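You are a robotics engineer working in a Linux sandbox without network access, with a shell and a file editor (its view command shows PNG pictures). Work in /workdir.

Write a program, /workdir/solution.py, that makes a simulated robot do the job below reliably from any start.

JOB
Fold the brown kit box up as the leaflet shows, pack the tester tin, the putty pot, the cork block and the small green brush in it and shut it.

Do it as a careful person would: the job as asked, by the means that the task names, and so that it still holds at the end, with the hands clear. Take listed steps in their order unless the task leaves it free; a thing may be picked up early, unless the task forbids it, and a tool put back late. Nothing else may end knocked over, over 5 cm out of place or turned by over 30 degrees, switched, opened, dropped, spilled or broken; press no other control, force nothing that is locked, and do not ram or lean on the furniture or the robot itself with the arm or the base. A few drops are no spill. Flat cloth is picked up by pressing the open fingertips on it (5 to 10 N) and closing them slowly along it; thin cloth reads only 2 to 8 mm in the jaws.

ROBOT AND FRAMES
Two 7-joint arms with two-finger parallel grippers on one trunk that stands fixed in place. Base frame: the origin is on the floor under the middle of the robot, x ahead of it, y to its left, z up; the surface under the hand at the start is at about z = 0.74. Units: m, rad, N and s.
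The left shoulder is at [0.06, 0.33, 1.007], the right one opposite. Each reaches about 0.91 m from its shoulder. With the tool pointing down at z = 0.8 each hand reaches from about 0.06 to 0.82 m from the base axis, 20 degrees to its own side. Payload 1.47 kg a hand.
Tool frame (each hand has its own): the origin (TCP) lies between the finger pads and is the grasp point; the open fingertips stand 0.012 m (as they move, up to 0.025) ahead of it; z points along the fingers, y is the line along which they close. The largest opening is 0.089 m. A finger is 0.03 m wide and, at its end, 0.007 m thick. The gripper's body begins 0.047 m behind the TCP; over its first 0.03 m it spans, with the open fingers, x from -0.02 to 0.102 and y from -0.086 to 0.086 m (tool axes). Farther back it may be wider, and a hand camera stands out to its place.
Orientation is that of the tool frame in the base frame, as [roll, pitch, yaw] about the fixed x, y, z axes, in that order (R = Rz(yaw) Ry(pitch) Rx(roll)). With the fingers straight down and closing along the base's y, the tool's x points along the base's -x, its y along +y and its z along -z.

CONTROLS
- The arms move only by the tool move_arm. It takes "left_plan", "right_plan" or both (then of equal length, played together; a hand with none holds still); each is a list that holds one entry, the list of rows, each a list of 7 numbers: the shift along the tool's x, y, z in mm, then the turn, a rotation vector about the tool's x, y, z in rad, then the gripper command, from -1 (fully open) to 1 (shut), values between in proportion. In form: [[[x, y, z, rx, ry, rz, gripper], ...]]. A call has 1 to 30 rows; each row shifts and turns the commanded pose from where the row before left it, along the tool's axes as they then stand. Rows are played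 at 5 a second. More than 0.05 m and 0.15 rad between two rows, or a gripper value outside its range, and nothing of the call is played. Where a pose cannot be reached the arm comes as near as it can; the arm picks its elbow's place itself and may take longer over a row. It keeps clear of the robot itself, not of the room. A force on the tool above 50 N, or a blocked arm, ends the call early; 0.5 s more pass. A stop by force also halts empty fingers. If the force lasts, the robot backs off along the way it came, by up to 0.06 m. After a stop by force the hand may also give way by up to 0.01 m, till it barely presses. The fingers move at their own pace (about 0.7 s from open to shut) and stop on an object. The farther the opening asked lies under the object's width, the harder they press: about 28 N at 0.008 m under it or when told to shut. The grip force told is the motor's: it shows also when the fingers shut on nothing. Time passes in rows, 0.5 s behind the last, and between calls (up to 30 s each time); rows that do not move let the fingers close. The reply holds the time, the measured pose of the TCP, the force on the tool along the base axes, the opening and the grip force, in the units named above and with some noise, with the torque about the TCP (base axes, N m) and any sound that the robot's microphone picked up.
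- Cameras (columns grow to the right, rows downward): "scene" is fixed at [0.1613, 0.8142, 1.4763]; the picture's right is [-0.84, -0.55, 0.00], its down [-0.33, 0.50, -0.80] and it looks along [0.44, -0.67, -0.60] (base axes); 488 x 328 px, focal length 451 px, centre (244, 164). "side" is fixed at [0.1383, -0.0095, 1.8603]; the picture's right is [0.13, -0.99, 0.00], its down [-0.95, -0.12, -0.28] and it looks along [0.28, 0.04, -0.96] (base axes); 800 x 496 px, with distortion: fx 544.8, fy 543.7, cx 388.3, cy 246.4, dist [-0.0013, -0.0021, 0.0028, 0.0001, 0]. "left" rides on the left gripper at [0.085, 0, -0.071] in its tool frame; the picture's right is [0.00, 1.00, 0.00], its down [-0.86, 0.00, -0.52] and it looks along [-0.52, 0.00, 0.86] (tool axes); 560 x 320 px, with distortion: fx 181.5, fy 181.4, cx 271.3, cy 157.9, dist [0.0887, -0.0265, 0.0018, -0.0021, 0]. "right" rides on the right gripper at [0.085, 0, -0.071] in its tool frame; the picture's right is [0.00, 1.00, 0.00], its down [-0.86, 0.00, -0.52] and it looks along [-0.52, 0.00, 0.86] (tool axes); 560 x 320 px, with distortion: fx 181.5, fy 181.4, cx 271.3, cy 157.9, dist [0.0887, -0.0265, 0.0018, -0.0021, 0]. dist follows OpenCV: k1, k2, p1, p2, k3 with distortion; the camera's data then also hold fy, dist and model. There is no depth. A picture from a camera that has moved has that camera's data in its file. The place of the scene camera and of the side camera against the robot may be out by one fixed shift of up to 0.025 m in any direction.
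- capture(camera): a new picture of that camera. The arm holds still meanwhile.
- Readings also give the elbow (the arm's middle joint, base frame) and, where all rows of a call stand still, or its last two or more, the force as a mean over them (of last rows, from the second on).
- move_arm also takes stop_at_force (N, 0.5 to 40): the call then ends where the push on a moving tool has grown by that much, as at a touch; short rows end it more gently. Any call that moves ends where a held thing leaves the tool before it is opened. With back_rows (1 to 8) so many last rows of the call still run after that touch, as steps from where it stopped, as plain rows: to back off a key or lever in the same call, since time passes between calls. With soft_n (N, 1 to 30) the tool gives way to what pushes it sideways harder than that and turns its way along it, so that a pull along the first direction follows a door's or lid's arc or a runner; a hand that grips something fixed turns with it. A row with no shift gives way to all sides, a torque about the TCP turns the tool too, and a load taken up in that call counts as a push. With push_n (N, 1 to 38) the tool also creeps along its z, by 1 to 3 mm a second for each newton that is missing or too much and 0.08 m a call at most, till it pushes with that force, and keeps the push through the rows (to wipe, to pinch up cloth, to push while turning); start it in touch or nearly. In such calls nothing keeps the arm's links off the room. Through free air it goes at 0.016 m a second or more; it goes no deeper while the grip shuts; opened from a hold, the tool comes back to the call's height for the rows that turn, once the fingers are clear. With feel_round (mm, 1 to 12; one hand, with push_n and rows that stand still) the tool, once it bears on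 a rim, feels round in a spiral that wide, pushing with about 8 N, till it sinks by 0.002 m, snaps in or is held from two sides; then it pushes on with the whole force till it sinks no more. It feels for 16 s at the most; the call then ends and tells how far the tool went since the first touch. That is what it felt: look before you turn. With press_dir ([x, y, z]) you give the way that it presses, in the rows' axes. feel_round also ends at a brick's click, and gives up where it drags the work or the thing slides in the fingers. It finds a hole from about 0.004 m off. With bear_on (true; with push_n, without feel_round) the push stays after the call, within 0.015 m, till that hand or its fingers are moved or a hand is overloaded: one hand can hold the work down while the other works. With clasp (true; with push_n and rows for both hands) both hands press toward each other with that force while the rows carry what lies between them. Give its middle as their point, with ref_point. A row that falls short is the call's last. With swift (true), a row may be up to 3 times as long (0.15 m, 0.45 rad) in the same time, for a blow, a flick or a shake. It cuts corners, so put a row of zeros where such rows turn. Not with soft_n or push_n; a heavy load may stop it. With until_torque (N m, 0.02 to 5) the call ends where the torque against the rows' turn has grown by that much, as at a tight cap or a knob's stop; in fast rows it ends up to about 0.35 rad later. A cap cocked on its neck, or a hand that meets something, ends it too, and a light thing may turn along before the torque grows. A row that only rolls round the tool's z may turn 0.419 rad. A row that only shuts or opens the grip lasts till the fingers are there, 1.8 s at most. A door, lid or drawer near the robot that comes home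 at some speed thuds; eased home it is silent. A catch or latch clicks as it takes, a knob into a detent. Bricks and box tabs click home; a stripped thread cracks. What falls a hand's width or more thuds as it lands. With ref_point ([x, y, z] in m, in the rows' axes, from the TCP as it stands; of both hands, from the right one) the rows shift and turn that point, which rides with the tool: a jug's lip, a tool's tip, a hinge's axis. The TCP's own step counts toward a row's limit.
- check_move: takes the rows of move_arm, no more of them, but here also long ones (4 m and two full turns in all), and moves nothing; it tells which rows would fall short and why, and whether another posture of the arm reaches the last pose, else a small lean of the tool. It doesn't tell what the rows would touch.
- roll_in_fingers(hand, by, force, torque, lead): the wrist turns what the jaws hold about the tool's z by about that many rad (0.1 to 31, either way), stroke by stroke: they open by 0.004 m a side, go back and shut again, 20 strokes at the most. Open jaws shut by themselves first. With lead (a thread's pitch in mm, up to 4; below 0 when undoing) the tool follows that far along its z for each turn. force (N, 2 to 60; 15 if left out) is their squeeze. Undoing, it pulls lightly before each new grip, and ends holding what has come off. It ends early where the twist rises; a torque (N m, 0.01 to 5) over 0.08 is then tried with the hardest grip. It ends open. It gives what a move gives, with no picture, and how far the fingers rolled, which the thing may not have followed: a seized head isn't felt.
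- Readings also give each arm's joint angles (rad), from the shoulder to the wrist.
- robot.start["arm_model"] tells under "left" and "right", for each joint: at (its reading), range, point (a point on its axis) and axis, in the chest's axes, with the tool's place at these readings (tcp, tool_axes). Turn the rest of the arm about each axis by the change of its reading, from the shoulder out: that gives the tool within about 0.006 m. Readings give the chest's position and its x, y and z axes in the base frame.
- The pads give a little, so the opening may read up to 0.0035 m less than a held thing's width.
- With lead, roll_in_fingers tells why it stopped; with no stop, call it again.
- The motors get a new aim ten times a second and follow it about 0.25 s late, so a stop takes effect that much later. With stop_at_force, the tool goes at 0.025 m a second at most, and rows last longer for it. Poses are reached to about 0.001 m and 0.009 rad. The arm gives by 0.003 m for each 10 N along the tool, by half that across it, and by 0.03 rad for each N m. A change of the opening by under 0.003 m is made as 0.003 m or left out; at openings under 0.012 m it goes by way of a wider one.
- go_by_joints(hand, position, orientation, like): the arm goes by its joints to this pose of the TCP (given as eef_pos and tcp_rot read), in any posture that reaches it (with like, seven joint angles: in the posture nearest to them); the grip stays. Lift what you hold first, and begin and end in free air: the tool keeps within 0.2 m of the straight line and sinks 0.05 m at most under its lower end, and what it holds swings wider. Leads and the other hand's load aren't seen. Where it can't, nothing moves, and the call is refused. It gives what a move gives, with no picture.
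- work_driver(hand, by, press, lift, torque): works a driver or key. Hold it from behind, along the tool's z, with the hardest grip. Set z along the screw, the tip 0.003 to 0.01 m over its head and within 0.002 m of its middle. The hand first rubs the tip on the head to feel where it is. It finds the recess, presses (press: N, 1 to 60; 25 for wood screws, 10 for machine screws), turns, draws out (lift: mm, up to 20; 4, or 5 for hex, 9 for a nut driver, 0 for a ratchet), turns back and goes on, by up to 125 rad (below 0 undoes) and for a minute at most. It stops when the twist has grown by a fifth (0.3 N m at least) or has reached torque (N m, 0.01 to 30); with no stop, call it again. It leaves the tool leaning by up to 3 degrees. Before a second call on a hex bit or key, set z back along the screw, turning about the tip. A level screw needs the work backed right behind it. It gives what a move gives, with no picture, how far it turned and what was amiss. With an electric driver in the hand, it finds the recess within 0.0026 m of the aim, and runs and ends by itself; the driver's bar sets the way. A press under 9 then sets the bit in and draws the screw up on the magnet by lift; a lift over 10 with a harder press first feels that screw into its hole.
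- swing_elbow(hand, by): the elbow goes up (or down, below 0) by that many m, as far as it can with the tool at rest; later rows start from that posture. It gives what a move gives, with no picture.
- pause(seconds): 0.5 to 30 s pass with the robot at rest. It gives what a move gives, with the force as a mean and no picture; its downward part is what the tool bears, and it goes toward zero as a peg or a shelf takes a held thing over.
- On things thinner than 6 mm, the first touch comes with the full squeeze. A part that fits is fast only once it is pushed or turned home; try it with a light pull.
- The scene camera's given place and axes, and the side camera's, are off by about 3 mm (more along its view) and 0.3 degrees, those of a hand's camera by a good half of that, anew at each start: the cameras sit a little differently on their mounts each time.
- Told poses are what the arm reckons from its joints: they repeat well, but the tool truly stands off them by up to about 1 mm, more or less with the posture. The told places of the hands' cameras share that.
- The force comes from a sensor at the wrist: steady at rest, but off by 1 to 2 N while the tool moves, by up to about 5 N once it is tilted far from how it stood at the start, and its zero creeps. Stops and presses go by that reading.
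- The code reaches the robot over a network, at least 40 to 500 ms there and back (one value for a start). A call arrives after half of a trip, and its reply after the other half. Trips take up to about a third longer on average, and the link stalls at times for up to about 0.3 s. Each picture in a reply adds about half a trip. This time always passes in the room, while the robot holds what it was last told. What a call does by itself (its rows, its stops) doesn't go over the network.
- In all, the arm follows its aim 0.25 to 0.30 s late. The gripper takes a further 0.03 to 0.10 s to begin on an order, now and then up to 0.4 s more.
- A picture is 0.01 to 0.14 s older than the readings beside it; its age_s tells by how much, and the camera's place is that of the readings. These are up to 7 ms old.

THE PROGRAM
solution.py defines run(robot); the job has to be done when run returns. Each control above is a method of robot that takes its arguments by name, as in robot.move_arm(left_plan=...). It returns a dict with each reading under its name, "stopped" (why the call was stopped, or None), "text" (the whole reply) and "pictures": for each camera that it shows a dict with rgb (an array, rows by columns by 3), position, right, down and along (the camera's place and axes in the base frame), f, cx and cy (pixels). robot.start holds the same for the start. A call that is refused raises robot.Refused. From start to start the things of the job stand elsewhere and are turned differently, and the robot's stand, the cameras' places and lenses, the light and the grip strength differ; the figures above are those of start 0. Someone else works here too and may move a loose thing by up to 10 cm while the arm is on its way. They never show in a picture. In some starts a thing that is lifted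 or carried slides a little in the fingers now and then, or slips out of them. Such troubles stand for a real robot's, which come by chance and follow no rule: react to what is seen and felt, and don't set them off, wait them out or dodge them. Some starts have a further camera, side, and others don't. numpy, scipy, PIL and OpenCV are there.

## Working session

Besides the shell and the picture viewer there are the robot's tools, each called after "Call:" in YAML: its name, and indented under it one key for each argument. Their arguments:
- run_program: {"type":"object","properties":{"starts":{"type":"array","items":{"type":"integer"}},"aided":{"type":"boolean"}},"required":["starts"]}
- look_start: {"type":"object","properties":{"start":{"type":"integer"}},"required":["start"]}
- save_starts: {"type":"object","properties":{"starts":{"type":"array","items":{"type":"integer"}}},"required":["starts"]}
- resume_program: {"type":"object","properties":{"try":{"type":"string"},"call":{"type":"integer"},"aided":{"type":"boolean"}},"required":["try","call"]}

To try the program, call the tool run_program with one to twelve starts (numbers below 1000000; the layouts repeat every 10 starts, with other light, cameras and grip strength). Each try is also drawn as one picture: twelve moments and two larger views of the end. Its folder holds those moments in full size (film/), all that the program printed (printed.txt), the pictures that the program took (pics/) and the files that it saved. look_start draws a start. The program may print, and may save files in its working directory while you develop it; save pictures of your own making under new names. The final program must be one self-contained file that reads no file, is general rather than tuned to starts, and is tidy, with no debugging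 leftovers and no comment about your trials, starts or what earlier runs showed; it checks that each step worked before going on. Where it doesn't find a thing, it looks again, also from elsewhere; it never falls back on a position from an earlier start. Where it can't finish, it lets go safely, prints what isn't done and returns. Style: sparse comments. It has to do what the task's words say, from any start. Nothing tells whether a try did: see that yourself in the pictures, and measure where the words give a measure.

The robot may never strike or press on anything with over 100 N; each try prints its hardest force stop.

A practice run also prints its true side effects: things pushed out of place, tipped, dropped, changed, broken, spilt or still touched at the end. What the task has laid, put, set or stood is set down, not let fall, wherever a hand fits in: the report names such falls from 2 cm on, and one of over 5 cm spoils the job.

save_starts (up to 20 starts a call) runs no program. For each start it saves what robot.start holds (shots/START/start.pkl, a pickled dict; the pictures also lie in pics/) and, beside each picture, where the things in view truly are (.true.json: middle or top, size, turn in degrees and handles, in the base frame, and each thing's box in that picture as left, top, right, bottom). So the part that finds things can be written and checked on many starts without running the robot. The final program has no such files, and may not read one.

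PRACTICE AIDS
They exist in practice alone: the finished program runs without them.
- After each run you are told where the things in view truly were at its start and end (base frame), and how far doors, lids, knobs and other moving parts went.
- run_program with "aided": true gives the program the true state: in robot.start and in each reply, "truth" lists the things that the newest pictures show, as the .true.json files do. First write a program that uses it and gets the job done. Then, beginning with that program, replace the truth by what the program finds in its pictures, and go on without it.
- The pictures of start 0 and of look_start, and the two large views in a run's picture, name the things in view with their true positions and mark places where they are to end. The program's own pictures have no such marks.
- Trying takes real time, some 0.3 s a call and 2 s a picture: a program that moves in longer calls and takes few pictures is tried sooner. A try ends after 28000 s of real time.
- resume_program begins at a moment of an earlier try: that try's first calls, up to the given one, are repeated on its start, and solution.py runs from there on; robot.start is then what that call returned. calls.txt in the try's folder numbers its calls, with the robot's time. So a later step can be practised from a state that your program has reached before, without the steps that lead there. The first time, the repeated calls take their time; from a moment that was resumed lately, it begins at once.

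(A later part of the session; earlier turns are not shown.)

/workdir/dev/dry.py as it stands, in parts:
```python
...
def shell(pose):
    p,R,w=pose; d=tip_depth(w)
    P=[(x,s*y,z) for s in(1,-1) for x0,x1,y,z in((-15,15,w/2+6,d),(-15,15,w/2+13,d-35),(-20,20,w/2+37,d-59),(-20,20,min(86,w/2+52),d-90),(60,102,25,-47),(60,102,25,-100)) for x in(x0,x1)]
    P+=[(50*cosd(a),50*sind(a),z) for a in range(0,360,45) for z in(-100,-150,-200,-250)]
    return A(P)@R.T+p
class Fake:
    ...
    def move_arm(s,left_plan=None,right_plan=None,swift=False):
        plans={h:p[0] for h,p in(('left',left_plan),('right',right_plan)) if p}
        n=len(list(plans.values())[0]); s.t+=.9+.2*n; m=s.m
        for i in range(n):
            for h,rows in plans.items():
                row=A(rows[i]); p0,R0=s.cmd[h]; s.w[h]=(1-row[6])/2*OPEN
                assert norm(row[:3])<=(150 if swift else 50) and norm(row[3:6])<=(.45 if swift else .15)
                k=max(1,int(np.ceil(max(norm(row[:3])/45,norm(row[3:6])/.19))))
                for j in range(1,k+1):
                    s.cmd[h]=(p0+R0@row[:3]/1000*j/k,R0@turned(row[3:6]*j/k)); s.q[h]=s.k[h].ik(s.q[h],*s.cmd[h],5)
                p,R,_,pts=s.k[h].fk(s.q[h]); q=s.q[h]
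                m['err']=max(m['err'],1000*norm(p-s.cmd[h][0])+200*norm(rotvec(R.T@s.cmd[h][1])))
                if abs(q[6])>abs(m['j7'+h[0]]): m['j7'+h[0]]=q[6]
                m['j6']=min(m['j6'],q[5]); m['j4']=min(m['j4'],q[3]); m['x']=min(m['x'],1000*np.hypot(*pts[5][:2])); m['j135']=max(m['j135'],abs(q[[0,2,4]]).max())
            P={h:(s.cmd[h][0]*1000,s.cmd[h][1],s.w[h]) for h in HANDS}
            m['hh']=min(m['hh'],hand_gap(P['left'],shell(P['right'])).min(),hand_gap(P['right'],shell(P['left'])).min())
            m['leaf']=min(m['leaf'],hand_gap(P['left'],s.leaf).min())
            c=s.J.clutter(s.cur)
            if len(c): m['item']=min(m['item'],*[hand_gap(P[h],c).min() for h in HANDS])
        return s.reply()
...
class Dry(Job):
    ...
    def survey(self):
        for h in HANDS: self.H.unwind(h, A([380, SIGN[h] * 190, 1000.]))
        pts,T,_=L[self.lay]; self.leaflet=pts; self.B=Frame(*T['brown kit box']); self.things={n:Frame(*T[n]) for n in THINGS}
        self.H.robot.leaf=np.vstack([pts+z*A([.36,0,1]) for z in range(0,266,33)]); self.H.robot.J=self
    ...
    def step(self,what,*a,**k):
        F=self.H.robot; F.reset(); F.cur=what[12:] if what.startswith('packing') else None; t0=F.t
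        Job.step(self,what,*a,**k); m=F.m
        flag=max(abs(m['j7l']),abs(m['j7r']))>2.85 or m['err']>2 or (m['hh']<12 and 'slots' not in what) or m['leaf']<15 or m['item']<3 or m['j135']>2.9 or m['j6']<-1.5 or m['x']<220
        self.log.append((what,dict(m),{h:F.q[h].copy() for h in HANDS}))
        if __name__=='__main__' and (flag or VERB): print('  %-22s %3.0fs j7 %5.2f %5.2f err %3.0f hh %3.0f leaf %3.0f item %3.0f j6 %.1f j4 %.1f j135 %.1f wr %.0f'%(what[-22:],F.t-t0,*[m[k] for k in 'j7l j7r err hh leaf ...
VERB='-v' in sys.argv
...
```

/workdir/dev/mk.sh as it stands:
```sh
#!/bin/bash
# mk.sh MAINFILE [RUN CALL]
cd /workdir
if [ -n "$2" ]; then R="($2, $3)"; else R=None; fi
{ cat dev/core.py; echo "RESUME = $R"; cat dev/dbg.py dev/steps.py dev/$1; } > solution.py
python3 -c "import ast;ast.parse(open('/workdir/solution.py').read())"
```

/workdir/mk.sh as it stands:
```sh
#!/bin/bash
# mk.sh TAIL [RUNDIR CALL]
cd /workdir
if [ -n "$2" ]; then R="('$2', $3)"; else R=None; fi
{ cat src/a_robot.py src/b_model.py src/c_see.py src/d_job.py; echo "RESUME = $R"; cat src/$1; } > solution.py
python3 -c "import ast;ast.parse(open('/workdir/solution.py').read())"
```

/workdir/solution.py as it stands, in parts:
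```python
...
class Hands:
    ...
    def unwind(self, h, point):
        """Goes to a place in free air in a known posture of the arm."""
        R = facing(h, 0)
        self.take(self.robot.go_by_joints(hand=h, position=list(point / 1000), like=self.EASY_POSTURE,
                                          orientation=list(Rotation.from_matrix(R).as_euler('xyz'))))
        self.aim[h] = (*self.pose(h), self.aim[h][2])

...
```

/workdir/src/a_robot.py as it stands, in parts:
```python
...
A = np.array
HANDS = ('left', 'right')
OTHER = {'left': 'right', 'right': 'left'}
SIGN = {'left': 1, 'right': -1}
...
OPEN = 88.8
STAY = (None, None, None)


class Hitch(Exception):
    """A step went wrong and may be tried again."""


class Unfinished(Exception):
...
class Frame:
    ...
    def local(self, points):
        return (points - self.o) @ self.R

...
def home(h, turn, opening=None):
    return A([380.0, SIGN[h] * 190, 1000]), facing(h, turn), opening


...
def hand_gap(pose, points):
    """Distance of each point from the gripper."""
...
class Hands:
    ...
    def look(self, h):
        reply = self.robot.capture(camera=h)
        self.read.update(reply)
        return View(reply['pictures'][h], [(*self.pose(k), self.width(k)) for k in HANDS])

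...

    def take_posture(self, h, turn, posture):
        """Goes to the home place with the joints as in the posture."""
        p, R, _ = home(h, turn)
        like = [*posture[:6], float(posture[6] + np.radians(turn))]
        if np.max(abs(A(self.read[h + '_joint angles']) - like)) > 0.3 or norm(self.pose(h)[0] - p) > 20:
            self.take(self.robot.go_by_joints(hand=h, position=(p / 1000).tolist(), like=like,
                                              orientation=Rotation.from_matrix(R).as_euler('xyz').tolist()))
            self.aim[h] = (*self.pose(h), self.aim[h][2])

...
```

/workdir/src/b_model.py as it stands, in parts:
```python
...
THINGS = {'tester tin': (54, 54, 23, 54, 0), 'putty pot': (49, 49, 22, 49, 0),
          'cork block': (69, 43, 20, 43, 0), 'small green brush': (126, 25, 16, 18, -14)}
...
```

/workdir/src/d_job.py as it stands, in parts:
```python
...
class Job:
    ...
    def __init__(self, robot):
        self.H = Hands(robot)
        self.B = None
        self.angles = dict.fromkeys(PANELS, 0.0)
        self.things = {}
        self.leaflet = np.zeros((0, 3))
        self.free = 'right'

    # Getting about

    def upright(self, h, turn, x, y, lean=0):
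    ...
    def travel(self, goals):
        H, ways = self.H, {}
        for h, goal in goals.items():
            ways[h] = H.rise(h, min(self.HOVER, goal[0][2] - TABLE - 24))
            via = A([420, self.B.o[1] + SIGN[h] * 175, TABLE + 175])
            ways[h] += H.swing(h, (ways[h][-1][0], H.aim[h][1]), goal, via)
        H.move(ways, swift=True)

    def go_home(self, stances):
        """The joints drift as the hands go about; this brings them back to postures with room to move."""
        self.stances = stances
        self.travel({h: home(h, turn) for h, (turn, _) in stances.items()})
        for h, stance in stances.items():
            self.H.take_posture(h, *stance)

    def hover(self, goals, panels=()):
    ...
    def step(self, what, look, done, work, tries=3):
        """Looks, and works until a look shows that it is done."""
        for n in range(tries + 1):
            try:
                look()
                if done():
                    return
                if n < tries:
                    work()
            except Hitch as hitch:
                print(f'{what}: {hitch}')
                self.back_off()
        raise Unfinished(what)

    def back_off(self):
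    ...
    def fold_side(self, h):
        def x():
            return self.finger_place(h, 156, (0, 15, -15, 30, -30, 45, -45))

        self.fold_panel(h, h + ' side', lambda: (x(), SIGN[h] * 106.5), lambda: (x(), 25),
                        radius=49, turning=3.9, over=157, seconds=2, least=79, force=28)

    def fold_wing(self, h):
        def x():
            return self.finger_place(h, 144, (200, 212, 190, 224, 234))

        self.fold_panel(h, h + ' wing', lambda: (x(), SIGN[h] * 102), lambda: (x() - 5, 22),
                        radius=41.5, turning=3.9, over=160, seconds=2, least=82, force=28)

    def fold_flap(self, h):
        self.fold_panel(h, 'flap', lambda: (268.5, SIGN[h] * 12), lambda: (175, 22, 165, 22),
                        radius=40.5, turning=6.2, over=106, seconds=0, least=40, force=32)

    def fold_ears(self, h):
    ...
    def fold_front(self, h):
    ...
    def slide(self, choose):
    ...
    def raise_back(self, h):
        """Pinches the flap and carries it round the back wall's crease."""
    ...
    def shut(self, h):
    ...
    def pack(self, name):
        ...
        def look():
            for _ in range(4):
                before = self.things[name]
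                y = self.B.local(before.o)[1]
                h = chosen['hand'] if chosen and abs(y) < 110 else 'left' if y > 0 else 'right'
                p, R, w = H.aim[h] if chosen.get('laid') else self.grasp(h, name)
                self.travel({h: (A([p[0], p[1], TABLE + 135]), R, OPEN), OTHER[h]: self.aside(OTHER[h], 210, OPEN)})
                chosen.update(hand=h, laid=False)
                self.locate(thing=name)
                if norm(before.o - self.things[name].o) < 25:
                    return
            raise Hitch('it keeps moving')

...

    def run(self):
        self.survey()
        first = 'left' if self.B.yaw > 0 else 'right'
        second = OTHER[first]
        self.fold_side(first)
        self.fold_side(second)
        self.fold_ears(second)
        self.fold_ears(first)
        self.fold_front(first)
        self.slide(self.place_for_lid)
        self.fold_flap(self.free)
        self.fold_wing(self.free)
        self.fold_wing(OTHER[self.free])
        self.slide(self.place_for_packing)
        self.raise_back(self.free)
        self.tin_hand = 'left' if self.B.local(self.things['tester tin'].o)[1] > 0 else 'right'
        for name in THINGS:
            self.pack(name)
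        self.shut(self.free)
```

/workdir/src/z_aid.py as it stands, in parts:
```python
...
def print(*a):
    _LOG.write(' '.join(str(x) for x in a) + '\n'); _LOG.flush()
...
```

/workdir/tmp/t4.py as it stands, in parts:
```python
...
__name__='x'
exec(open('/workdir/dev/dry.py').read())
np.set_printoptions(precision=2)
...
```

```bash
cd /workdir && python3 - <<'E'
import re
p='src/a_robot.py'; s=open(p).read()
s=s.replace("""STAY = (None, None, None)
""","""STAY = (None, None, None)

# Postures of either arm with the hand at its home place.
ELBOW_UP = (0.43, -0.43, -0.01, 2.36, -0.01, 1.21, -2.72)
ELBOW_OUT = (-1.75, 0.65, 2.36, 2.34, -0.46, 1.33, -2.31)
ELBOW_WIDE = (-1.51, 0.84, 2.22, 2.32, -0.64, 1.45, -2.14)
""")
s=s.replace("def take_posture(self, h, turn, posture):","def take_posture(self, h, turn, posture=ELBOW_UP):")
open(p,'w').write(s)
p='src/d_job.py'; s=open(p).read()
s=s.replace("""        self.travel({h: home(h, turn) for h, (turn, _) in stances.items()})
        for h, stance in stances.items():
            self.H.take_posture(h, *stance)
""","""        self.travel({h: home(h, stance[0], 0) for h, stance in stances.items()})
        for h, stance in stances.items():
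            self.H.take_posture(h, *stance)
""")
s=s.replace("""        for n in range(tries + 1):
            try:
                look()
""","""        upset = False
        for n in range(tries + 1):
            try:
                if upset:
                    self.go_home(self.stances)
                upset = False
                look()
""")
s=s.replace("""                print(f'{what}: {hitch}')
                self.back_off()
""","""                print(f'{what}: {hitch}')
                self.back_off()
                upset = True
""")
s=s.replace("""        self.free = 'right'

""","""        self.free = 'right'
        self.stances = {h: (180,) for h in HANDS}

""",1)
i=s.index("    def run(self):")
s=s[:i]+'''    def run(self):
        for h in HANDS:
            self.H.take_posture(h, *self.stances[h])
        self.survey()
        first = 'left' if self.B.yaw > 0 else 'right'
        second, free, other = OTHER[first], self.free, OTHER[self.free]
        self.fold_side(first)
        self.fold_side(second)
        self.fold_ears(second)
        self.fold_ears(first)
        self.go_home({first: (240,), second: (180,)})
        self.fold_front(first)
        self.slide(self.place_for_lid)
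        self.go_home({free: (240,), other: (165,)})
        self.fold_flap(free)
        self.fold_wing(free)
        self.fold_wing(other)
        self.slide(self.place_for_packing)
        self.go_home({free: (90, ELBOW_WIDE), other: (20, ELBOW_WIDE)})
        self.raise_back(free)
        self.go_home({h: (120,) for h in HANDS})
        self.tin_hand = 'left' if self.B.local(self.things['tester tin'].o)[1] > 0 else 'right'
        for name in THINGS:
            self.pack(name)
        self.go_home({free: (180,), other: (10, ELBOW_OUT)})
        self.shut(free)
'''
open(p,'w').write(s)
p='src/z_aid.py'; s=open(p).read()
s=s.replace("        for h in HANDS: self.H.unwind(h, A([380, SIGN[h] * 190, 1000.]))\n","")
open(p,'w').write(s)
p='dev/dry.py'; s=open(p).read()
s=s.replace("        for h in HANDS: self.H.unwind(h, A([380, SIGN[h] * 190, 1000.]))\n","")
s=s.replace("m['hh']=min(m['hh'],hand_gap(P['left'],shell(P['right'])).min(),hand_gap(P['right'],shell(P['left'])).min())",
"""hh=min(hand_gap(P['left'],shell(P['right'])).min(),hand_gap(P['right'],shell(P['left'])).min())
            if hh<m['hh']:
                f=sys._getframe(2); m['hh']=hh; m['who']='%s:%d row %d/%d'%(f.f_code.co_name,f.f_lineno,i,n)""")
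s=s.replace("self.B.pose if what.startswith('slid') else '')","self.B.pose if what.startswith('slid') else '', m['who'] if m['hh']<12 else '')")
open(p,'w').write(s)
E
time python3 dev/dry.py 0 2 4 6
```

```text
layout 0 [499. -45.  -4.]
  folding the flap        20s j7  0.16  1.93 err   0 hh   0 leaf 179 item 142 j6 0.5 j4 1.0 j135 0.6 wr 380  meet_rim:148 row 6/9
   the small green brush  18s j7  0.71 -2.20 err   0 hh   5 leaf 130 item   6 j6 0.5 j4 1.9 j135 0.8 wr 397  travel:56 row 2/3
  end [470. -45.  -2.] [-1.3  0.2  2.1  2.5 -1.   0.3 -1.5] [ 0.6  0.1 -0.6  2.2  0.5  0.9 -0.2]
layout 2 [434. -53.  12.]
  nt wall into its slots  39s j7  2.75  1.61 err   0 hh   0 leaf 260 item  45 j6 0.5 j4 2.1 j135 1.2 wr 209  roll_front:301 row 2/6
  folding the flap        20s j7  0.20  1.89 err   0 hh   0 leaf 194 item 135 j6 0.6 j4 1.0 j135 0.6 wr 381  meet_rim:148 row 6/9
   the small green brush  18s j7  0.68 -2.38 err   0 hh   5 leaf 132 item   6 j6 0.5 j4 1.9 j135 0.9 wr 396  travel:56 row 2/3
  end [470. -43.  -2.] [-1.4  0.2  2.2  2.6 -0.9  0.3 -1.5] [ 0.7  0.1 -0.6  2.2  0.5  0.9 -0.2]
layout 4 [537.  38. -24.]
  folding the flap        20s j7 -0.35  2.12 err   0 hh   0 leaf 211 item  67 j6 0.5 j4 1.0 j135 0.6 wr 380  meet_rim:148 row 6/9
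  packing the cork block  19s j7 -1.19 -1.02 err   0 hh  36 leaf  11 item   5 j6 0.7 j4 1.8 j135 0.9 wr 392  
  end [470. -42.  -2.] [-1.4  0.2  2.2  2.6 -0.9  0.3 -1.5] [ 0.2  0.1 -0.2  2.2  0.5  0.9 -0.2]
layout 6 [548. -68.  19.]
  folding the left ears   20s j7  0.63 -0.55 err   0 hh   8 leaf  34 item  61 j6 0.5 j4 1.4 j135 0.7 wr 341  work:245 row 17/21
  folding the flap        20s j7  0.11  1.90 err   0 hh   0 leaf 144 item 113 j6 0.5 j4 1.0 j135 0.5 wr 378  meet_rim:148 row 6/9
  packing the cork block  20s j7 -1.79 -1.03 err   0 hh  36 leaf   8 item   5 j6 0.6 j4 1.9 j135 0.9 wr 393  
   the small green brush  18s j7  0.68 -1.24 err   0 hh   5 leaf  73 item   6 j6 0.6 j4 1.8 j135 0.9 wr 396  travel:56 row 1/3
  end [470. -38.  -2.] [-1.4  0.2  2.1  2.6 -1.   0.3 -1.5] [ 0.2  0.1 -0.2  2.2  0.4  0.9 -0.2]
real	0m13.961s
user	0m13.187s
sys	0m0.817s
```

```bash
cd /workdir && grep -n -i -A22 "def flap\|def fold_flap" dev/steps.py dev/x3.py | head -70
```

```text
dev/steps.py:238:    def fold_flap(self, h, over, seconds):
dev/steps.py-239-        H, B, s, o = self.H, self.B, SIGN[h], OTHER[h]
dev/steps.py-240-        C = Crease(B.p(268.5, s * 12, 0), B.d(1, 0), down(B.d(0, s)))
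dev/steps.py-241-        Rh = rot(B.d(s, 0), 22) @ down(B.d(cosd(25), -s * sind(25)))
dev/steps.py-242-        hold = (180, -s * 22)
dev/steps.py-243-        H.move({h: self.off(h, 100) + [C.at(51, 90), C.at(51, 15)],
dev/steps.py-244-                o: self.off(o, 100) + [tip(B.p(20, -s * 90, 95), H.aim[o][1]), tip(B.p(*hold, 80), Rh), tip(B.p(*hold, 15), Rh)]}, swift=True)
dev/steps.py-245-        self.meet_edge(h, C, 40.5, {o: self.hold_ways(o, *hold, Rh, 32, (8, 0))})
dev/steps.py-246-        self.bend(h, C, 40.5, 6.2, over, seconds)
dev/steps.py-247-
dev/steps.py-248-    def fold_wing(self, h, over, seconds):
dev/steps.py-249-        H, B, s, o = self.H, self.B, SIGN[h], OTHER[h]
dev/steps.py-250-        C = Crease(B.p(197, s * 102, 0), B.d(0, s), down(B.d(1, 0)))
dev/steps.py-251-        Rh = self.holder_pose(o)
dev/steps.py-252-        hold = (192, -s * 22)
dev/steps.py-253-        H.move({h: self.off(h, 100) + [C.at(53, 85), C.at(53, 15)],
dev/steps.py-254-                o: self.off(o, 100) + [tip(B.p(hold[0], -s * 60, 85), Rh), tip(B.p(*hold, 60), Rh), tip(B.p(*hold, 15), Rh)]}, swift=True)
dev/steps.py-255-        self.meet_edge(h, C, 41.5, {o: self.hold_ways(o, *hold, Rh, 28, (0, 5 * s))})
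dev/steps.py-256-        self.bend(h, C, 41.5, 3.9, over, seconds)
dev/steps.py-257-
dev/steps.py-258-    def on_lid(self, h, C, wall, lid, below=14, force=0, squeeze=0, gap=0):
dev/steps.py-259-        e = lambda t: A([cosd(t), sind(t)])
dev/steps.py-260-        total = wall + lid
```

```bash
cd /workdir && sed -i 's/lambda: (175, 22, 165, 22)/lambda: (178, 22, 205, 22)/; s/self.go_home({free: (240,), other: (165,)})/self.go_home({free: (240,), other: (200,)})/; s/self.aside(OTHER\[h\], 210, OPEN)/self.aside(OTHER[h], 230, OPEN)/' src/d_job.py && python3 dev/dry.py 0 1 3 5 7 8 9 | grep -v end && ./mk.sh z_aid.py
```

```text
layout 0 [499. -45.  -4.]
layout 1 [465. -46.  -8.]
layout 3 [458.  37.  13.]
layout 5 [484.  -2.  22.]
layout 7 [544.  -8. -15.]
layout 8 [ 519. -129.    1.]
  raising the back wall   22s j7 -1.95 -1.31 err   2 hh  65 leaf 190 item  75 j6 -0.7 j4 1.1 j135 2.2 wr 424  
layout 9 [457.  85. -15.]
```

Call:
run_program:
  starts: [0,2,4,6]
  aided: true

```text
start 0: the program ran to its end; ended at 44 s after 26 calls; force stops 0; side effects: none; picture: runs/043_start0/film.png
truly, at the start (base frame, m): brown kit box middle [0.499, -0.045, 0.741], turned -94.0 degrees; tester tin middle [0.402, 0.176, 0.751], turned 90.0 degrees; brown kit box inside top [0.5, -0.045, 0.743], turned -94.0 degrees; putty pot middle [0.344, -0.274, 0.751], turned 96.0 degrees; cork block middle [0.491, 0.198, 0.75], turned 76.0 degrees; small green brush middle [0.494, -0.371, 0.748], turned -67.0 degrees; brown kit box right side middle [0.489, -0.176, 0.741], turned to 0.0 degrees (shut 90.0, open 0.0); brown kit box right front ear middle [0.387, -0.168, 0.741], turned to -0.0 degrees (shut 90.0, open 0.0); brown kit box right back ear middle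 [0.589, -0.183, 0.741], turned to 0.0 degrees (shut 90.0, open 0.0); brown kit box left front ear middle [0.406, 0.093, 0.741], turned to -0.0 degrees (shut 90.0, open 0.0); brown kit box right lid wing middle [0.69, -0.18, 0.741], turned to 0.0 degrees (shut 90.0, open 0.0); brown kit box front wall middle [0.398, -0.038, 0.741], turned to -0.0 degrees (shut 90.0, open 0.0); brown kit box back wall middle [0.6, -0.053, 0.741], turned to -0.0 degrees (shut 90.0, open 0.0); brown kit box wall top middle [0.37, -0.036, 0.741], turned to -0.0 degrees (shut 90.0, open 0.0); brown kit box left side middle [0.508, 0.086, 0.741], turned to 0.0 degrees (shut 90.0, open 0.0); brown kit box inner wall middle [0.343, -0.034, 0.741], turned to -0.0 degrees (shut 90.0, open 0.0)
truly, at the end (base frame, m): brown kit box middle [0.498, -0.046, 0.742], turned -94.0 degrees; tester tin middle [0.402, 0.176, 0.751], turned 90.0 degrees; brown kit box inside top [0.499, -0.046, 0.743], turned -94.0 degrees; putty pot middle [0.344, -0.274, 0.751], turned 96.0 degrees; cork block middle [0.491, 0.198, 0.75], turned 76.0 degrees; small green brush middle [0.494, -0.371, 0.748], turned -67.0 degrees; brown kit box right side middle [0.49, -0.155, 0.766], turned to 82.2 degrees (shut 90.0, open 0.0); brown kit box left side middle [0.507, 0.084, 0.747], turned to 12.6 degrees (shut 90.0, open 0.0); brown kit box right back ear middle [0.589, -0.17, 0.765], turned to -16.2 degrees (shut 90.0, open 0.0); brown kit box right front ear middle [0.388, -0.156, 0.765], turned to -16.2 degrees (shut 90.0, open 0.0); brown kit box left back ear middle [0.608, 0.077, 0.747], turned to 0.0 degrees (shut 90.0, open 0.0); brown kit box left front ear middle [0.405, 0.092, 0.747], turned to 0.0 degrees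 (shut 90.0, open 0.0); brown kit box back wall middle [0.599, -0.053, 0.742], turned to -0.0 degrees (shut 90.0, open 0.0); brown kit box front wall middle [0.397, -0.039, 0.742], turned to 0.0 degrees (shut 90.0, open 0.0); brown kit box wall top middle [0.369, -0.037, 0.742], turned to -0.0 degrees (shut 90.0, open 0.0); brown kit box inner wall middle [0.342, -0.035, 0.742], turned to -0.0 degrees (shut 90.0, open 0.0)
truly, parts that move: brown kit box right side turns from 90 (shut) to 0 (open) degrees: 0 at the start, 0 to 149.7 on the way, 82.2 at the end; brown kit box right front ear turns from 90 (shut) to 0 (open) degrees: -0 at the start, -39.5 to -0 on the way, -16.2 at the end; brown kit box right back ear turns from 90 (shut) to 0 (open) degrees: 0 at the start, -39.5 to 0 on the way, -16.2 at the end; brown kit box left front ear turns from 90 (shut) to 0 (open) degrees: -0 at the start, -0 to -0 on the way, 0 at the end; brown kit box right lid wing turns from 90 (shut) to 0 (open) degrees: 0 at the start, 0 to 0 on the way, 0 at the end; brown kit box front wall turns from 90 (shut) to 0 (open) degrees: -0 at the start, -0 to -0 on the way, 0 at the end; brown kit box back wall turns from 90 (shut) to 0 (open) degrees: -0 at the start, -0 to -0 on the way, -0 at the end; brown kit box wall top turns from 90 (shut) to 0 (open) degrees: -0 at the start, -0 to -0 on the way, -0 at the end

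start 2: the program ran to its end; ended at 24 s after 15 calls; force stops 0; side effects: none; picture: runs/043_start2/film.png
truly, at the start (base frame, m): brown kit box middle [0.434, -0.053, 0.741], turned -78.0 degrees; tester tin middle [0.372, 0.245, 0.751], turned 96.0 degrees; brown kit box inside top [0.436, -0.053, 0.743], turned -78.0 degrees; putty pot middle [0.37, -0.313, 0.751], turned -86.0 degrees; cork block middle [0.511, 0.228, 0.75], turned -98.0 degrees; small green brush middle [0.509, -0.308, 0.748], turned -48.0 degrees; brown kit box left side middle [0.406, 0.075, 0.741], turned to 0.0 degrees (shut 90.0, open 0.0); brown kit box left back ear middle [0.504, 0.096, 0.741], turned to 0.0 degrees (shut 90.0, open 0.0); brown kit box right front ear middle [0.362, -0.203, 0.741], turned to -0.0 degrees (shut 90.0, open 0.0); brown kit box left front ear middle [0.306, 0.053, 0.741], turned to -0.0 degrees (shut 90.0, open 0.0); brown kit box right side middle [0.462, -0.181, 0.741], turned to 0.0 degrees (shut 90.0, open 0.0); brown kit box left lid wing middle [0.604, 0.107, 0.741], turned to 0.0 degrees (shut 90.0, open 0.0); brown kit box back wall middle [0.533, -0.032, 0.741], turned to -0.0 degrees (shut 90.0, open 0.0); brown kit box front wall middle [0.335, -0.075, 0.741], turned to -0.0 degrees (shut 90.0, open 0.0); brown kit box wall top middle [0.308, -0.081, 0.741], turned to -0.0 degrees (shut 90.0, open 0.0); brown kit box inner wall middle [0.281, -0.087, 0.741], turned to -0.0 degrees (shut 90.0, open 0.0)
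truly, at the end (base frame, m): brown kit box middle [0.433, -0.053, 0.742], turned -78.0 degrees; tester tin middle [0.372, 0.245, 0.751], turned 96.0 degrees; brown kit box inside top [0.435, -0.053, 0.743], turned -78.0 degrees; putty pot middle [0.37, -0.313, 0.751], turned -86.0 degrees; cork block middle [0.511, 0.228, 0.75], turned -98.0 degrees; small green brush middle [0.509, -0.308, 0.748], turned -48.0 degrees; brown kit box left side middle [0.405, 0.075, 0.742], turned to 0.0 degrees (shut 90.0, open 0.0); brown kit box right side middle [0.461, -0.181, 0.742], turned to 0.0 degrees (shut 90.0, open 0.0); brown kit box left back ear middle [0.504, 0.096, 0.742], turned to 0.0 degrees (shut 90.0, open 0.0); brown kit box right back ear middle [0.56, -0.16, 0.742], turned to 0.0 degrees (shut 90.0, open 0.0); brown kit box right front ear middle [0.361, -0.203, 0.742], turned to 0.0 degrees (shut 90.0, open 0.0); brown kit box left front ear middle [0.305, 0.053, 0.742], turned to -0.0 degrees (shut 90.0, open 0.0); brown kit box back wall middle [0.532, -0.032, 0.742], turned to -0.0 degrees (shut 90.0, open 0.0); brown kit box front wall middle [0.334, -0.075, 0.742], turned to 0.0 degrees (shut 90.0, open 0.0); brown kit box wall top middle [0.307, -0.081, 0.742], turned to -0.0 degrees (shut 90.0, open 0.0); brown kit box inner wall middle [0.28, -0.087, 0.742], turned to -0.0 degrees (shut 90.0, open 0.0)
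truly, parts that move: brown kit box left side turns from 90 (shut) to 0 (open) degrees: 0 at the start, 0 to 0 on the way, 0 at the end; brown kit box left back ear turns from 90 (shut) to 0 (open) degrees: 0 at the start, 0 to 0 on the way, 0 at the end; brown kit box right front ear turns from 90 (shut) to 0 (open) degrees: -0 at the start, -0 to -0 on the way, 0 at the end; brown kit box left front ear turns from 90 (shut) to 0 (open) degrees: -0 at the start, -0 to -0 on the way, -0 at the end; brown kit box right side turns from 90 (shut) to 0 (open) degrees: 0 at the start, 0 to 0 on the way, 0 at the end; brown kit box left lid wing turns from 90 (shut) to 0 (open) degrees: 0 at the start, 0 to 0 on the way, 0 at the end; brown kit box back wall turns from 90 (shut) to 0 (open) degrees: -0 at the start, -0 to -0 on the way, -0 at the end; brown kit box front wall turns from 90 (shut) to 0 (open) degrees: -0 at the start, -0 to -0 on the way, 0 at the end

start 4: the program ran to its end; ended at 24 s after 15 calls; force stops 0; side effects: none; picture: runs/043_start4/film.png
truly, at the start (base frame, m): brown kit box middle [0.537, 0.038, 0.741], turned -114.0 degrees; tester tin middle [0.508, 0.287, 0.751], turned -110.0 degrees; brown kit box inside top [0.538, 0.037, 0.743], turned -114.0 degrees; putty pot middle [0.456, -0.247, 0.751], turned 28.0 degrees; cork block middle [0.623, 0.287, 0.75], turned -66.0 degrees; small green brush middle [0.584, -0.275, 0.748], turned 74.0 degrees; brown kit box right side middle [0.483, -0.082, 0.741], turned to 0.0 degrees (shut 90.0, open 0.0); brown kit box right front ear middle [0.39, -0.04, 0.741], turned to -0.0 degrees (shut 90.0, open 0.0); brown kit box right back ear middle [0.575, -0.123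, 0.741], turned to 0.0 degrees (shut 90.0, open 0.0); brown kit box front wall middle [0.444, 0.079, 0.741], turned to -0.0 degrees (shut 90.0, open 0.0); brown kit box wall top middle [0.419, 0.091, 0.741], turned to -0.0 degrees (shut 90.0, open 0.0); brown kit box back wall middle [0.629, -0.003, 0.741], turned to -0.0 degrees (shut 90.0, open 0.0); brown kit box right lid wing middle [0.67, -0.154, 0.741], turned to 0.0 degrees (shut 90.0, open 0.0); brown kit box inner wall middle [0.394, 0.102, 0.741], turned to -0.0 degrees (shut 90.0, open 0.0); brown kit box left front ear middle [0.497, 0.2, 0.741], turned to -0.0 degrees (shut 90.0, open 0.0); brown kit box lid middle [0.717, -0.042, 0.741], turned to 0.0 degrees (shut 90.0, open 0.0)
truly, at the end (base frame, m): brown kit box middle [0.536, 0.038, 0.742], turned -114.0 degrees; tester tin middle [0.508, 0.287, 0.751], turned -110.0 degrees; brown kit box inside top [0.537, 0.037, 0.743], turned -114.0 degrees; putty pot middle [0.456, -0.247, 0.751], turned 28.0 degrees; cork block middle [0.623, 0.287, 0.75], turned -66.0 degrees; small green brush middle [0.584, -0.275, 0.748], turned 74.0 degrees; brown kit box right side middle [0.483, -0.081, 0.748], turned to 16.1 degrees (shut 90.0, open 0.0); brown kit box left side middle [0.589, 0.157, 0.742], turned to 0.0 degrees (shut 90.0, open 0.0); brown kit box right back ear middle [0.575, -0.122, 0.748], turned to 0.0 degrees (shut 90.0, open 0.0); brown kit box right front ear middle [0.389, -0.039, 0.748], turned to 0.0 degrees (shut 90.0, open 0.0); brown kit box left back ear middle [0.681, 0.116, 0.742], turned to 0.0 degrees (shut 90.0, open 0.0); brown kit box left front ear middle [0.495, 0.199, 0.742], turned to 0.0 degrees (shut 90.0, open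 0.0); brown kit box back wall middle [0.628, -0.004, 0.742], turned to -0.0 degrees (shut 90.0, open 0.0); brown kit box front wall middle [0.443, 0.079, 0.742], turned to 0.0 degrees (shut 90.0, open 0.0); brown kit box wall top middle [0.418, 0.09, 0.742], turned to -0.0 degrees (shut 90.0, open 0.0); brown kit box inner wall middle [0.393, 0.101, 0.742], turned to -0.0 degrees (shut 90.0, open 0.0)
truly, parts that move: brown kit box right side turns from 90 (shut) to 0 (open) degrees: 0 at the start, 0 to 16.1 on the way, 16.1 at the end; brown kit box right front ear turns from 90 (shut) to 0 (open) degrees: -0 at the start, -0 to -0 on the way, 0 at the end; brown kit box right back ear turns from 90 (shut) to 0 (open) degrees: 0 at the start, 0 to 0 on the way, 0 at the end; brown kit box front wall turns from 90 (shut) to 0 (open) degrees: -0 at the start, -0 to -0 on the way, 0 at the end; brown kit box wall top turns from 90 (shut) to 0 (open) degrees: -0 at the start, -0 to -0 on the way, -0 at the end; brown kit box back wall turns from 90 (shut) to 0 (open) degrees: -0 at the start, -0 to -0 on the way, -0 at the end; brown kit box right lid wing turns from 90 (shut) to 0 (open) degrees: 0 at the start, 0 to 0 on the way, 0 at the end; brown kit box inner wall turns from 90 (shut) to 0 (open) degrees: -0 at the start, -0 to -0 on the way, -0 at the end

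start 6: the program ran to its end; ended at 25 s after 15 calls; force stops 0; side effects: none; picture: runs/043_start6/film.png
truly, at the start (base frame, m): brown kit box middle [0.548, -0.068, 0.741], turned -71.0 degrees; tester tin middle [0.41, 0.163, 0.751], turned 149.0 degrees; brown kit box inside top [0.55, -0.067, 0.743], turned -71.0 degrees; putty pot middle [0.396, -0.317, 0.751], turned -7.0 degrees; cork block middle [0.567, 0.217, 0.75], turned -112.0 degrees; small green brush middle [0.555, -0.36, 0.748], turned -157.0 degrees; brown kit box left side middle [0.506, 0.056, 0.741], turned to 0.0 degrees (shut 90.0, open 0.0); brown kit box left front ear middle [0.409, 0.023, 0.741], turned to -0.0 degrees (shut 90.0, open 0.0); brown kit box right front ear middle [0.494, -0.225, 0.741], turned to -0.0 degrees (shut 90.0, open 0.0); brown kit box inner wall middle [0.4, -0.119, 0.741], turned to -0.0 degrees (shut 90.0, open 0.0); brown kit box wall top middle [0.426, -0.11, 0.741], turned to -0.0 degrees (shut 90.0, open 0.0); brown kit box left back ear middle [0.601, 0.089, 0.741], turned to 0.0 degrees (shut 90.0, open 0.0); brown kit box front wall middle [0.453, -0.101, 0.741], turned to -0.0 degrees (shut 90.0, open 0.0); brown kit box right side middle [0.591, -0.192, 0.741], turned to 0.0 degrees (shut 90.0, open 0.0); brown kit box back wall middle [0.644, -0.035, 0.741], turned to -0.0 degrees (shut 90.0, open 0.0); brown kit box left lid wing middle [0.698, 0.111, 0.741], turned to 0.0 degrees (shut 90.0, open 0.0)
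truly, at the end (base frame, m): brown kit box middle [0.547, -0.068, 0.742], turned -71.0 degrees; tester tin middle [0.41, 0.163, 0.751], turned 149.0 degrees; brown kit box inside top [0.549, -0.067, 0.743], turned -71.0 degrees; putty pot middle [0.396, -0.317, 0.751], turned -7.0 degrees; cork block middle [0.567, 0.217, 0.75], turned -112.0 degrees; small green brush middle [0.555, -0.36, 0.748], turned -157.0 degrees; brown kit box left side middle [0.505, 0.056, 0.745], turned to 7.1 degrees (shut 90.0, open 0.0); brown kit box right side middle [0.59, -0.192, 0.742], turned to 0.0 degrees (shut 90.0, open 0.0); brown kit box left back ear middle [0.6, 0.089, 0.745], turned to 0.0 degrees (shut 90.0, open 0.0); brown kit box left front ear middle [0.408, 0.023, 0.745], turned to 0.0 degrees (shut 90.0, open 0.0); brown kit box right back ear middle [0.685, -0.159, 0.742], turned to 0.0 degrees (shut 90.0, open 0.0); brown kit box right front ear middle [0.493, -0.225, 0.742], turned to 0.0 degrees (shut 90.0, open 0.0); brown kit box back wall middle [0.643, -0.035, 0.742], turned to -0.0 degrees (shut 90.0, open 0.0); brown kit box front wall middle [0.452, -0.101, 0.742], turned to 0.0 degrees (shut 90.0, open 0.0); brown kit box wall top middle [0.425, -0.11, 0.742], turned to -0.0 degrees (shut 90.0, open 0.0); brown kit box inner wall middle [0.399, -0.119, 0.742], turned to -0.0 degrees (shut 90.0, open 0.0)
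truly, parts that move: brown kit box left side turns from 90 (shut) to 0 (open) degrees: 0 at the start, 0 to 7.1 on the way, 7.1 at the end; brown kit box left front ear turns from 90 (shut) to 0 (open) degrees: -0 at the start, -0 to -0 on the way, 0 at the end; brown kit box right front ear turns from 90 (shut) to 0 (open) degrees: -0 at the start, -0 to -0 on the way, 0 at the end; brown kit box inner wall turns from 90 (shut) to 0 (open) degrees: -0 at the start, -0 to -0 on the way, -0 at the end; brown kit box wall top turns from 90 (shut) to 0 (open) degrees: -0 at the start, -0 to -0 on the way, -0 at the end; brown kit box left back ear turns from 90 (shut) to 0 (open) degrees: 0 at the start, 0 to 0 on the way, 0 at the end; brown kit box front wall turns from 90 (shut) to 0 (open) degrees: -0 at the start, -0 to -0 on the way, 0 at the end; brown kit box right side turns from 90 (shut) to 0 (open) degrees: 0 at the start, 0 to 0 on the way, 0 at the end
```

```bash
cd /workdir && for s in 0 2 4 6; do echo "--- $s"; cut -c1-260 runs/043_start$s/log.txt; done
```

```text
--- 0
#4 8 survey L[-135.2,226.3,247.3] F[-0.1,-0.0,0.2] w89 R[-108.3,-153.1,247.3] F[-0.2,-0.0,0.1] w89 
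== folding the right side
#5 10 travel L[-0.1,78.3,117.6] F[-0.3,0.5,0.2] R[-0.9,-172.0,114.4] F[-0.5,0.3,0.2] 
  look [499. -45.  -4.] {'rs': 0}
#8 14 meet_rim L[0.2,26.5,2.8] F[-3.0,8.9,32.5] R[-1.8,-161.9,-0.3] F[-0.6,-6.9,3.6] 
#9 16 bend R[-1.9,-148.4,33.4] F[0.1,-7.1,1.4] rs=42 
#10 20 bend R[-0.6,-78.8,25.3] F[-5.5,-8.8,16.5] rbe=-17 rfe=-18 rs=144 
#12 25 bend R[-0.4,-131.0,61.6] F[-0.1,-0.4,0.2] rs=82 
#13 27 travel L[0.1,77.7,118.1] F[0.1,0.1,0.4] R[-0.4,-171.7,116.1] F[-0.3,0.1,0.3] 
  look [499. -46.  -4.] {'rs': 82}
== folding the left side
#16 30 travel L[0.8,171.9,115.3] F[0.0,-0.1,0.0] R[-0.0,-79.3,117.8] F[-0.6,-0.1,0.9] 
  look [499. -46.  -4.] {'ls': 0}
#19 33 meet_rim L[-0.8,162.5,-0.4] F[1.4,6.9,1.2] R[-0.7,-26.5,3.0] F[-2.7,-8.5,34.9] 
#20 35 bend L[-1.8,144.0,34.7] F[0.2,1.0,-0.1] ls=13 
folding the left side: the rim slipped
#21 38 back_off L[-1.5,144.6,114.2] F[-0.1,0.2,-0.1] 
#22 39 back_off R[-1.3,-26.9,115.3] F[-0.5,-0.1,1.2] 
#23 41 travel L[-134.9,226.9,235.8] F[0.3,0.0,0.6] R[-108.8,-151.9,236.5] F[-0.4,-0.1,0.1] 
#24 43 travel L[0.6,171.8,116.5] F[0.1,-0.1,-0.1] R[-0.1,-79.2,117.1] F[-0.7,0.1,0.6] 
  look [498. -46.  -4.] {'ls': 13}
UNFINISHED folding the left side
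--- 2
#4 8 survey L[-2.1,248.6,247.4] F[-0.1,-0.1,0.1] w89 R[-81.6,-122.7,247.7] F[0.1,-0.2,0.4] w89 
== folding the left side
#5 11 travel L[0.2,172.3,115.1] F[-0.2,0.1,0.2] R[0.4,-79.5,116.8] F[-0.3,-0.6,0.6] 
  look [434. -53.  12.] {'ls': 0}
#8 14 meet_rim L[-0.6,161.4,-0.3] F[-0.3,5.0,4.4] R[-0.6,-26.4,2.9] F[-3.1,-9.4,36.4] 
#9 17 bend L[-0.7,144.3,34.9] F[0.0,-0.3,0.0] 
folding the left side: the rim slipped
#10 19 back_off L[0.1,144.7,114.6] F[0.0,0.2,-0.2] 
#11 20 back_off R[-0.6,-26.7,114.3] F[-0.1,-0.6,0.3] 
#12 22 travel L[-2.1,248.5,235.3] F[-0.3,-0.3,-0.1] R[-81.0,-123.0,235.9] F[-0.0,-0.1,0.7] 
#13 24 travel L[-0.4,171.3,114.8] F[0.4,-0.2,0.0] R[0.2,-78.8,118.2] F[0.3,-1.0,0.7] 
  look [433. -53.  12.] {'ls': 0}
UNFINISHED folding the left side
--- 4
#4 8 survey L[-205.3,75.2,247.2] F[-0.2,0.0,-0.2] w89 R[-51.0,-272.3,247.5] F[0.1,-0.2,-0.1] w89 
== folding the right side
#5 11 travel L[0.1,77.4,119.1] F[0.3,0.1,0.1] R[0.1,-171.1,116.0] F[-0.2,0.1,-0.2] 
  look [537.  38. -24.] {'rs': 0}
#8 14 meet_rim L[-0.4,26.5,3.8] F[-4.3,8.2,32.7] R[-1.3,-161.3,-0.1] F[0.7,-6.2,1.6] 
#9 17 bend R[-1.2,-142.8,36.0] F[0.1,0.2,0.0] rs=16 
folding the right side: the rim slipped
#10 19 back_off L[-0.8,25.9,114.6] F[0.3,0.0,0.0] 
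#11 20 back_off R[-0.1,-141.2,114.2] F[-0.0,0.1,0.2] 
#12 22 travel L[-205.5,75.5,235.4] F[-0.5,-0.4,0.2] R[-49.7,-272.3,235.5] F[-0.1,-0.2,-0.1] 
#13 24 travel L[1.6,77.4,119.8] F[1.2,-0.1,1.3] R[0.7,-170.1,115.2] F[0.1,0.4,0.5] 
  look [536.  38. -24.] {'rs': 16}
UNFINISHED folding the right side
--- 6
#4 8 survey L[-74.6,298.7,247.4] F[-0.2,-0.3,0.1] w89 R[-198.6,-60.7,247.8] F[-0.4,-0.3,-0.1] w89 
== folding the left side
#5 11 travel L[-2.0,171.0,116.1] F[0.0,0.0,0.0] R[0.6,-76.7,119.6] F[0.5,-0.3,-0.9] 
  look [548. -68.  19.] {'ls': 0}
#8 14 meet_rim L[-2.6,161.3,0.2] F[1.7,4.7,0.4] R[0.1,-25.0,3.7] F[-4.8,-6.7,32.3] 
#9 17 bend L[-2.3,142.4,36.0] F[0.1,-0.1,0.1] ls=7 
folding the left side: the rim slipped
#10 18 back_off L[-3.0,143.2,113.9] F[0.3,-0.1,-0.3] 
#11 20 back_off R[1.0,-24.7,114.2] F[0.3,0.1,-0.1] 
#12 22 travel L[-73.2,298.8,235.8] F[0.2,0.0,0.2] R[-199.1,-61.4,234.6] F[0.1,-0.0,0.0] 
#13 24 travel L[-0.6,172.0,116.2] F[0.2,-0.1,0.1] R[0.6,-77.7,117.3] F[-0.1,0.0,-0.3] 
  look [547. -68.  19.] {'ls': 7}
UNFINISHED folding the left side
```

```bash
cd /workdir && sed -n 1,135p dev/steps.py
```

```text
CARD = 2.8
FINGER = 6.0


def tip(p, R, w=0.0):
    return (A(p, float) - R[:, 2] * tip_depth(w), R, w)


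def span(a, b, step):
    return np.linspace(a, b, int(np.ceil(abs(b - a) / step)) + 1)[1:]


class Crease:
    """Poses of a fingertip's leading edge in the plane across a crease: u outward, z up."""

    def __init__(self, foot, out, R, width=0.0):
        self.foot, self.out, self.R, self.width = foot, out, R, width
        self.side = -np.round(R.T @ out)

    def edge(self, w):
        return A([self.side[0] * 15, self.side[1] * (w / 2 + FINGER), tip_depth(w)])

    def at(self, u, z, w=None):
        w = self.width if w is None else w
        return (self.foot + self.out * u + UP * z - self.R @ self.edge(w), self.R, w)

    def where(self, H, h):
        p, Q = H.pose(h)
        d = p + Q @ self.edge(H.width(h)) - self.foot
        return A([d @ self.out, d[2]])

    def arc(self, t, r):
        return self.at(r * cosd(t) + 1.4 * sind(t), r * sind(t) + 1.4 * (1 - cosd(t)))

    def under(self, t, r, below=8):
        low = max(t, 90)
        return self.at(r * cosd(t) + 1.4 * sind(t) - below * cosd(low), r * sind(t) + 1.4 * (1 - cosd(t)) - below * sind(low))

    def load(self, t, squeeze, turning):
        return self.out * (-squeeze * cosd(t) - turning * sind(t)) + UP * (turning * cosd(t) - squeeze * sind(t))


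class Job:
    def __init__(self, robot):
        self.H = Hands(robot)
        self.B = true_box(self.H)
        self.holder = None

    def wait(self, seconds):
        self.H.take(self.H.robot.pause(seconds=seconds))

    def holder_pose(self, h, lean=25):
        return rot(self.B.d(-SIGN[h], 0), lean) @ down(self.B.d(1, 0))

    def press_ways(self, h, x, y, R, force=32, brace=(0, 0)):
        p = tip(self.B.p(x, y, CARD + 1), R)[0]
        radial = unit([p[0] - 60, p[1] - 330 * SIGN[h], 0])
        q = p - force * (0.48 * UP + 0.2 * radial)
        return [(p + 3 * UP, R, 0), ((p + q) / 2, R, 0), (q, R, 0), (q + 0.6 * self.B.d(*brace), R, 0)]

    def lift_ways(self, h, z):
        p = self.H.aim[h][0]
        return [(A([p[0], p[1], max(p[2], self.B.o[2] + z)]), None, None)]

    def take_places(self, h, work, hold):
        """The other hand comes over the spot that it will press, this one to its work."""
        o = OTHER[h]
        Rh = self.holder_pose(o)
        ways = {k: self.lift_ways(k, 100) for k in HANDS}
        self.H.move({h: ways[h] + work, o: ways[o] + [tip(self.B.p(*hold, 80), Rh), tip(self.B.p(*hold, 15), Rh)]}, swift=True)
        return Rh

    def find_edge(self, h, C, length, holding):
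        ways = [C.at(length + 9, 4), C.at(length + 8, -1), C.at(length + 3, -1), C.at(length - 1, -1), C.at(length - 5.5, -1), STAY]
        self.H.move({h: ways, **holding})
        note(self.H, self.B, 'edge')
        u, z = C.where(self.H, h)
        print('edge', u - length, z)
        C.foot = C.foot + C.out * (u - length) + UP * (z - 0.7)

    def hold_ways(self, h, x, y, R, force=28, brace=(0, 0)):
        H = self.H
        pose = tip(self.B.p(x, y, CARD), R)
        return [tip(self.B.p(x, y, CARD + 4), R)] + [H.pressing(h, pose, f) for f in (-UP * force / 2, -UP * force, self.B.d(*brace) - UP * force)]

    def meet_edge(self, h, C, length, holding):
        H = self.H
        on_table = lambda u, push=0: H.pressing(h, C.at(length + u, 0), -C.out * push - 3 * UP)
        H.move({h: [C.at(length + 9, 4), on_table(7), on_table(3), on_table(0, 2), on_table(0, 7), STAY], **holding})
        for more in (-2.5, -5, -7.5):
            note(H, self.B, 'edge')
            if H.force(h) @ C.out > 3.5:
                break
            H.move({h: [on_table(more, 7), STAY]})
        u, z = C.where(H, h)
        print('edge', u - length, z)
        C.foot = C.foot + C.out * (u - length) + UP * z

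    def fold_side(self, h):
        H, B, s, o = self.H, self.B, SIGN[h], OTHER[h]
        C = Crease(B.p(0, s * 106.5, 0), B.d(0, s), down(B.d(1, 0)))
        hold = (0, -s * 25)
        Rh = self.take_places(h, [C.at(59, 85), C.at(59, 15)], hold)
        self.find_edge(h, C, 49, {o: self.press_ways(o, *hold, Rh, brace=(0, 6 * s))})
        squeeze = lambda t: np.interp(t, [0, 10, 60, 100, 125], [6.5, 10, 10, 6.5, 3])
        H.move({h: [C.arc(t, 49 - squeeze(t)) for t in (0, 3, 7, 12, 19, 28, 40, 52, 65, 80, 95, 110, 125, 140, 152)]})
        note(H, B, 'over')
        self.wait(7)
        note(H, B, 'held', [h])
        H.move({h: [C.arc(t, 48) for t in (135, 118, 100, 85)] + [C.arc(75, 60)]})
        note(H, B, 'free', [h])

    def fold_ear(self, h, end):
        H, B, s = self.H, self.B, SIGN[h]
        R = down(B.d(1, 0))

        def at(t, gap=0, z=20):
            along = A([end * cosd(t), -s * sind(t)])
            normal = A([end * sind(t), s * cosd(t)])
            corner = A([15 * np.clip(normal[0] * 4, -1, 1), FINGER * np.clip(normal[1] * 4, -1, 1)])
            return tip(B.p(*(A([end * 73.2, s * 109]) + 44 * along + (1.4 + gap) * normal + corner), z), R)
        H.move({h: self.lift_ways(h, 90) + [at(0, 20, 66), at(0, 20)]})
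        H.move({h: [at(t) for t in (0, 15, 35, 55, 75, 90, 105, 125, 145, 165)]})
        note(H, B, 'ear', [h])
        H.move({h: [at(145), at(125), at(105), at(90, 5), at(85, 8, 66)]})
        note(H, B, 'free', [h])

    def ear_at(self, h, end, t, gap=0, z=20):
        s = SIGN[h]
        along = A([end * cosd(t), -s * sind(t)])
        normal = A([end * sind(t), s * cosd(t)])
        corner = A([15 * np.clip(normal[0] * 4, -1, 1), FINGER * np.clip(normal[1] * 4, -1, 1)])
        return tip(self.B.p(*(A([end * 73.2, s * 109]) + 44 * along + (1.4 + gap) * normal + corner), z), down(self.B.d(1, 0)))

    def fold_ears(self, h, holding):
```

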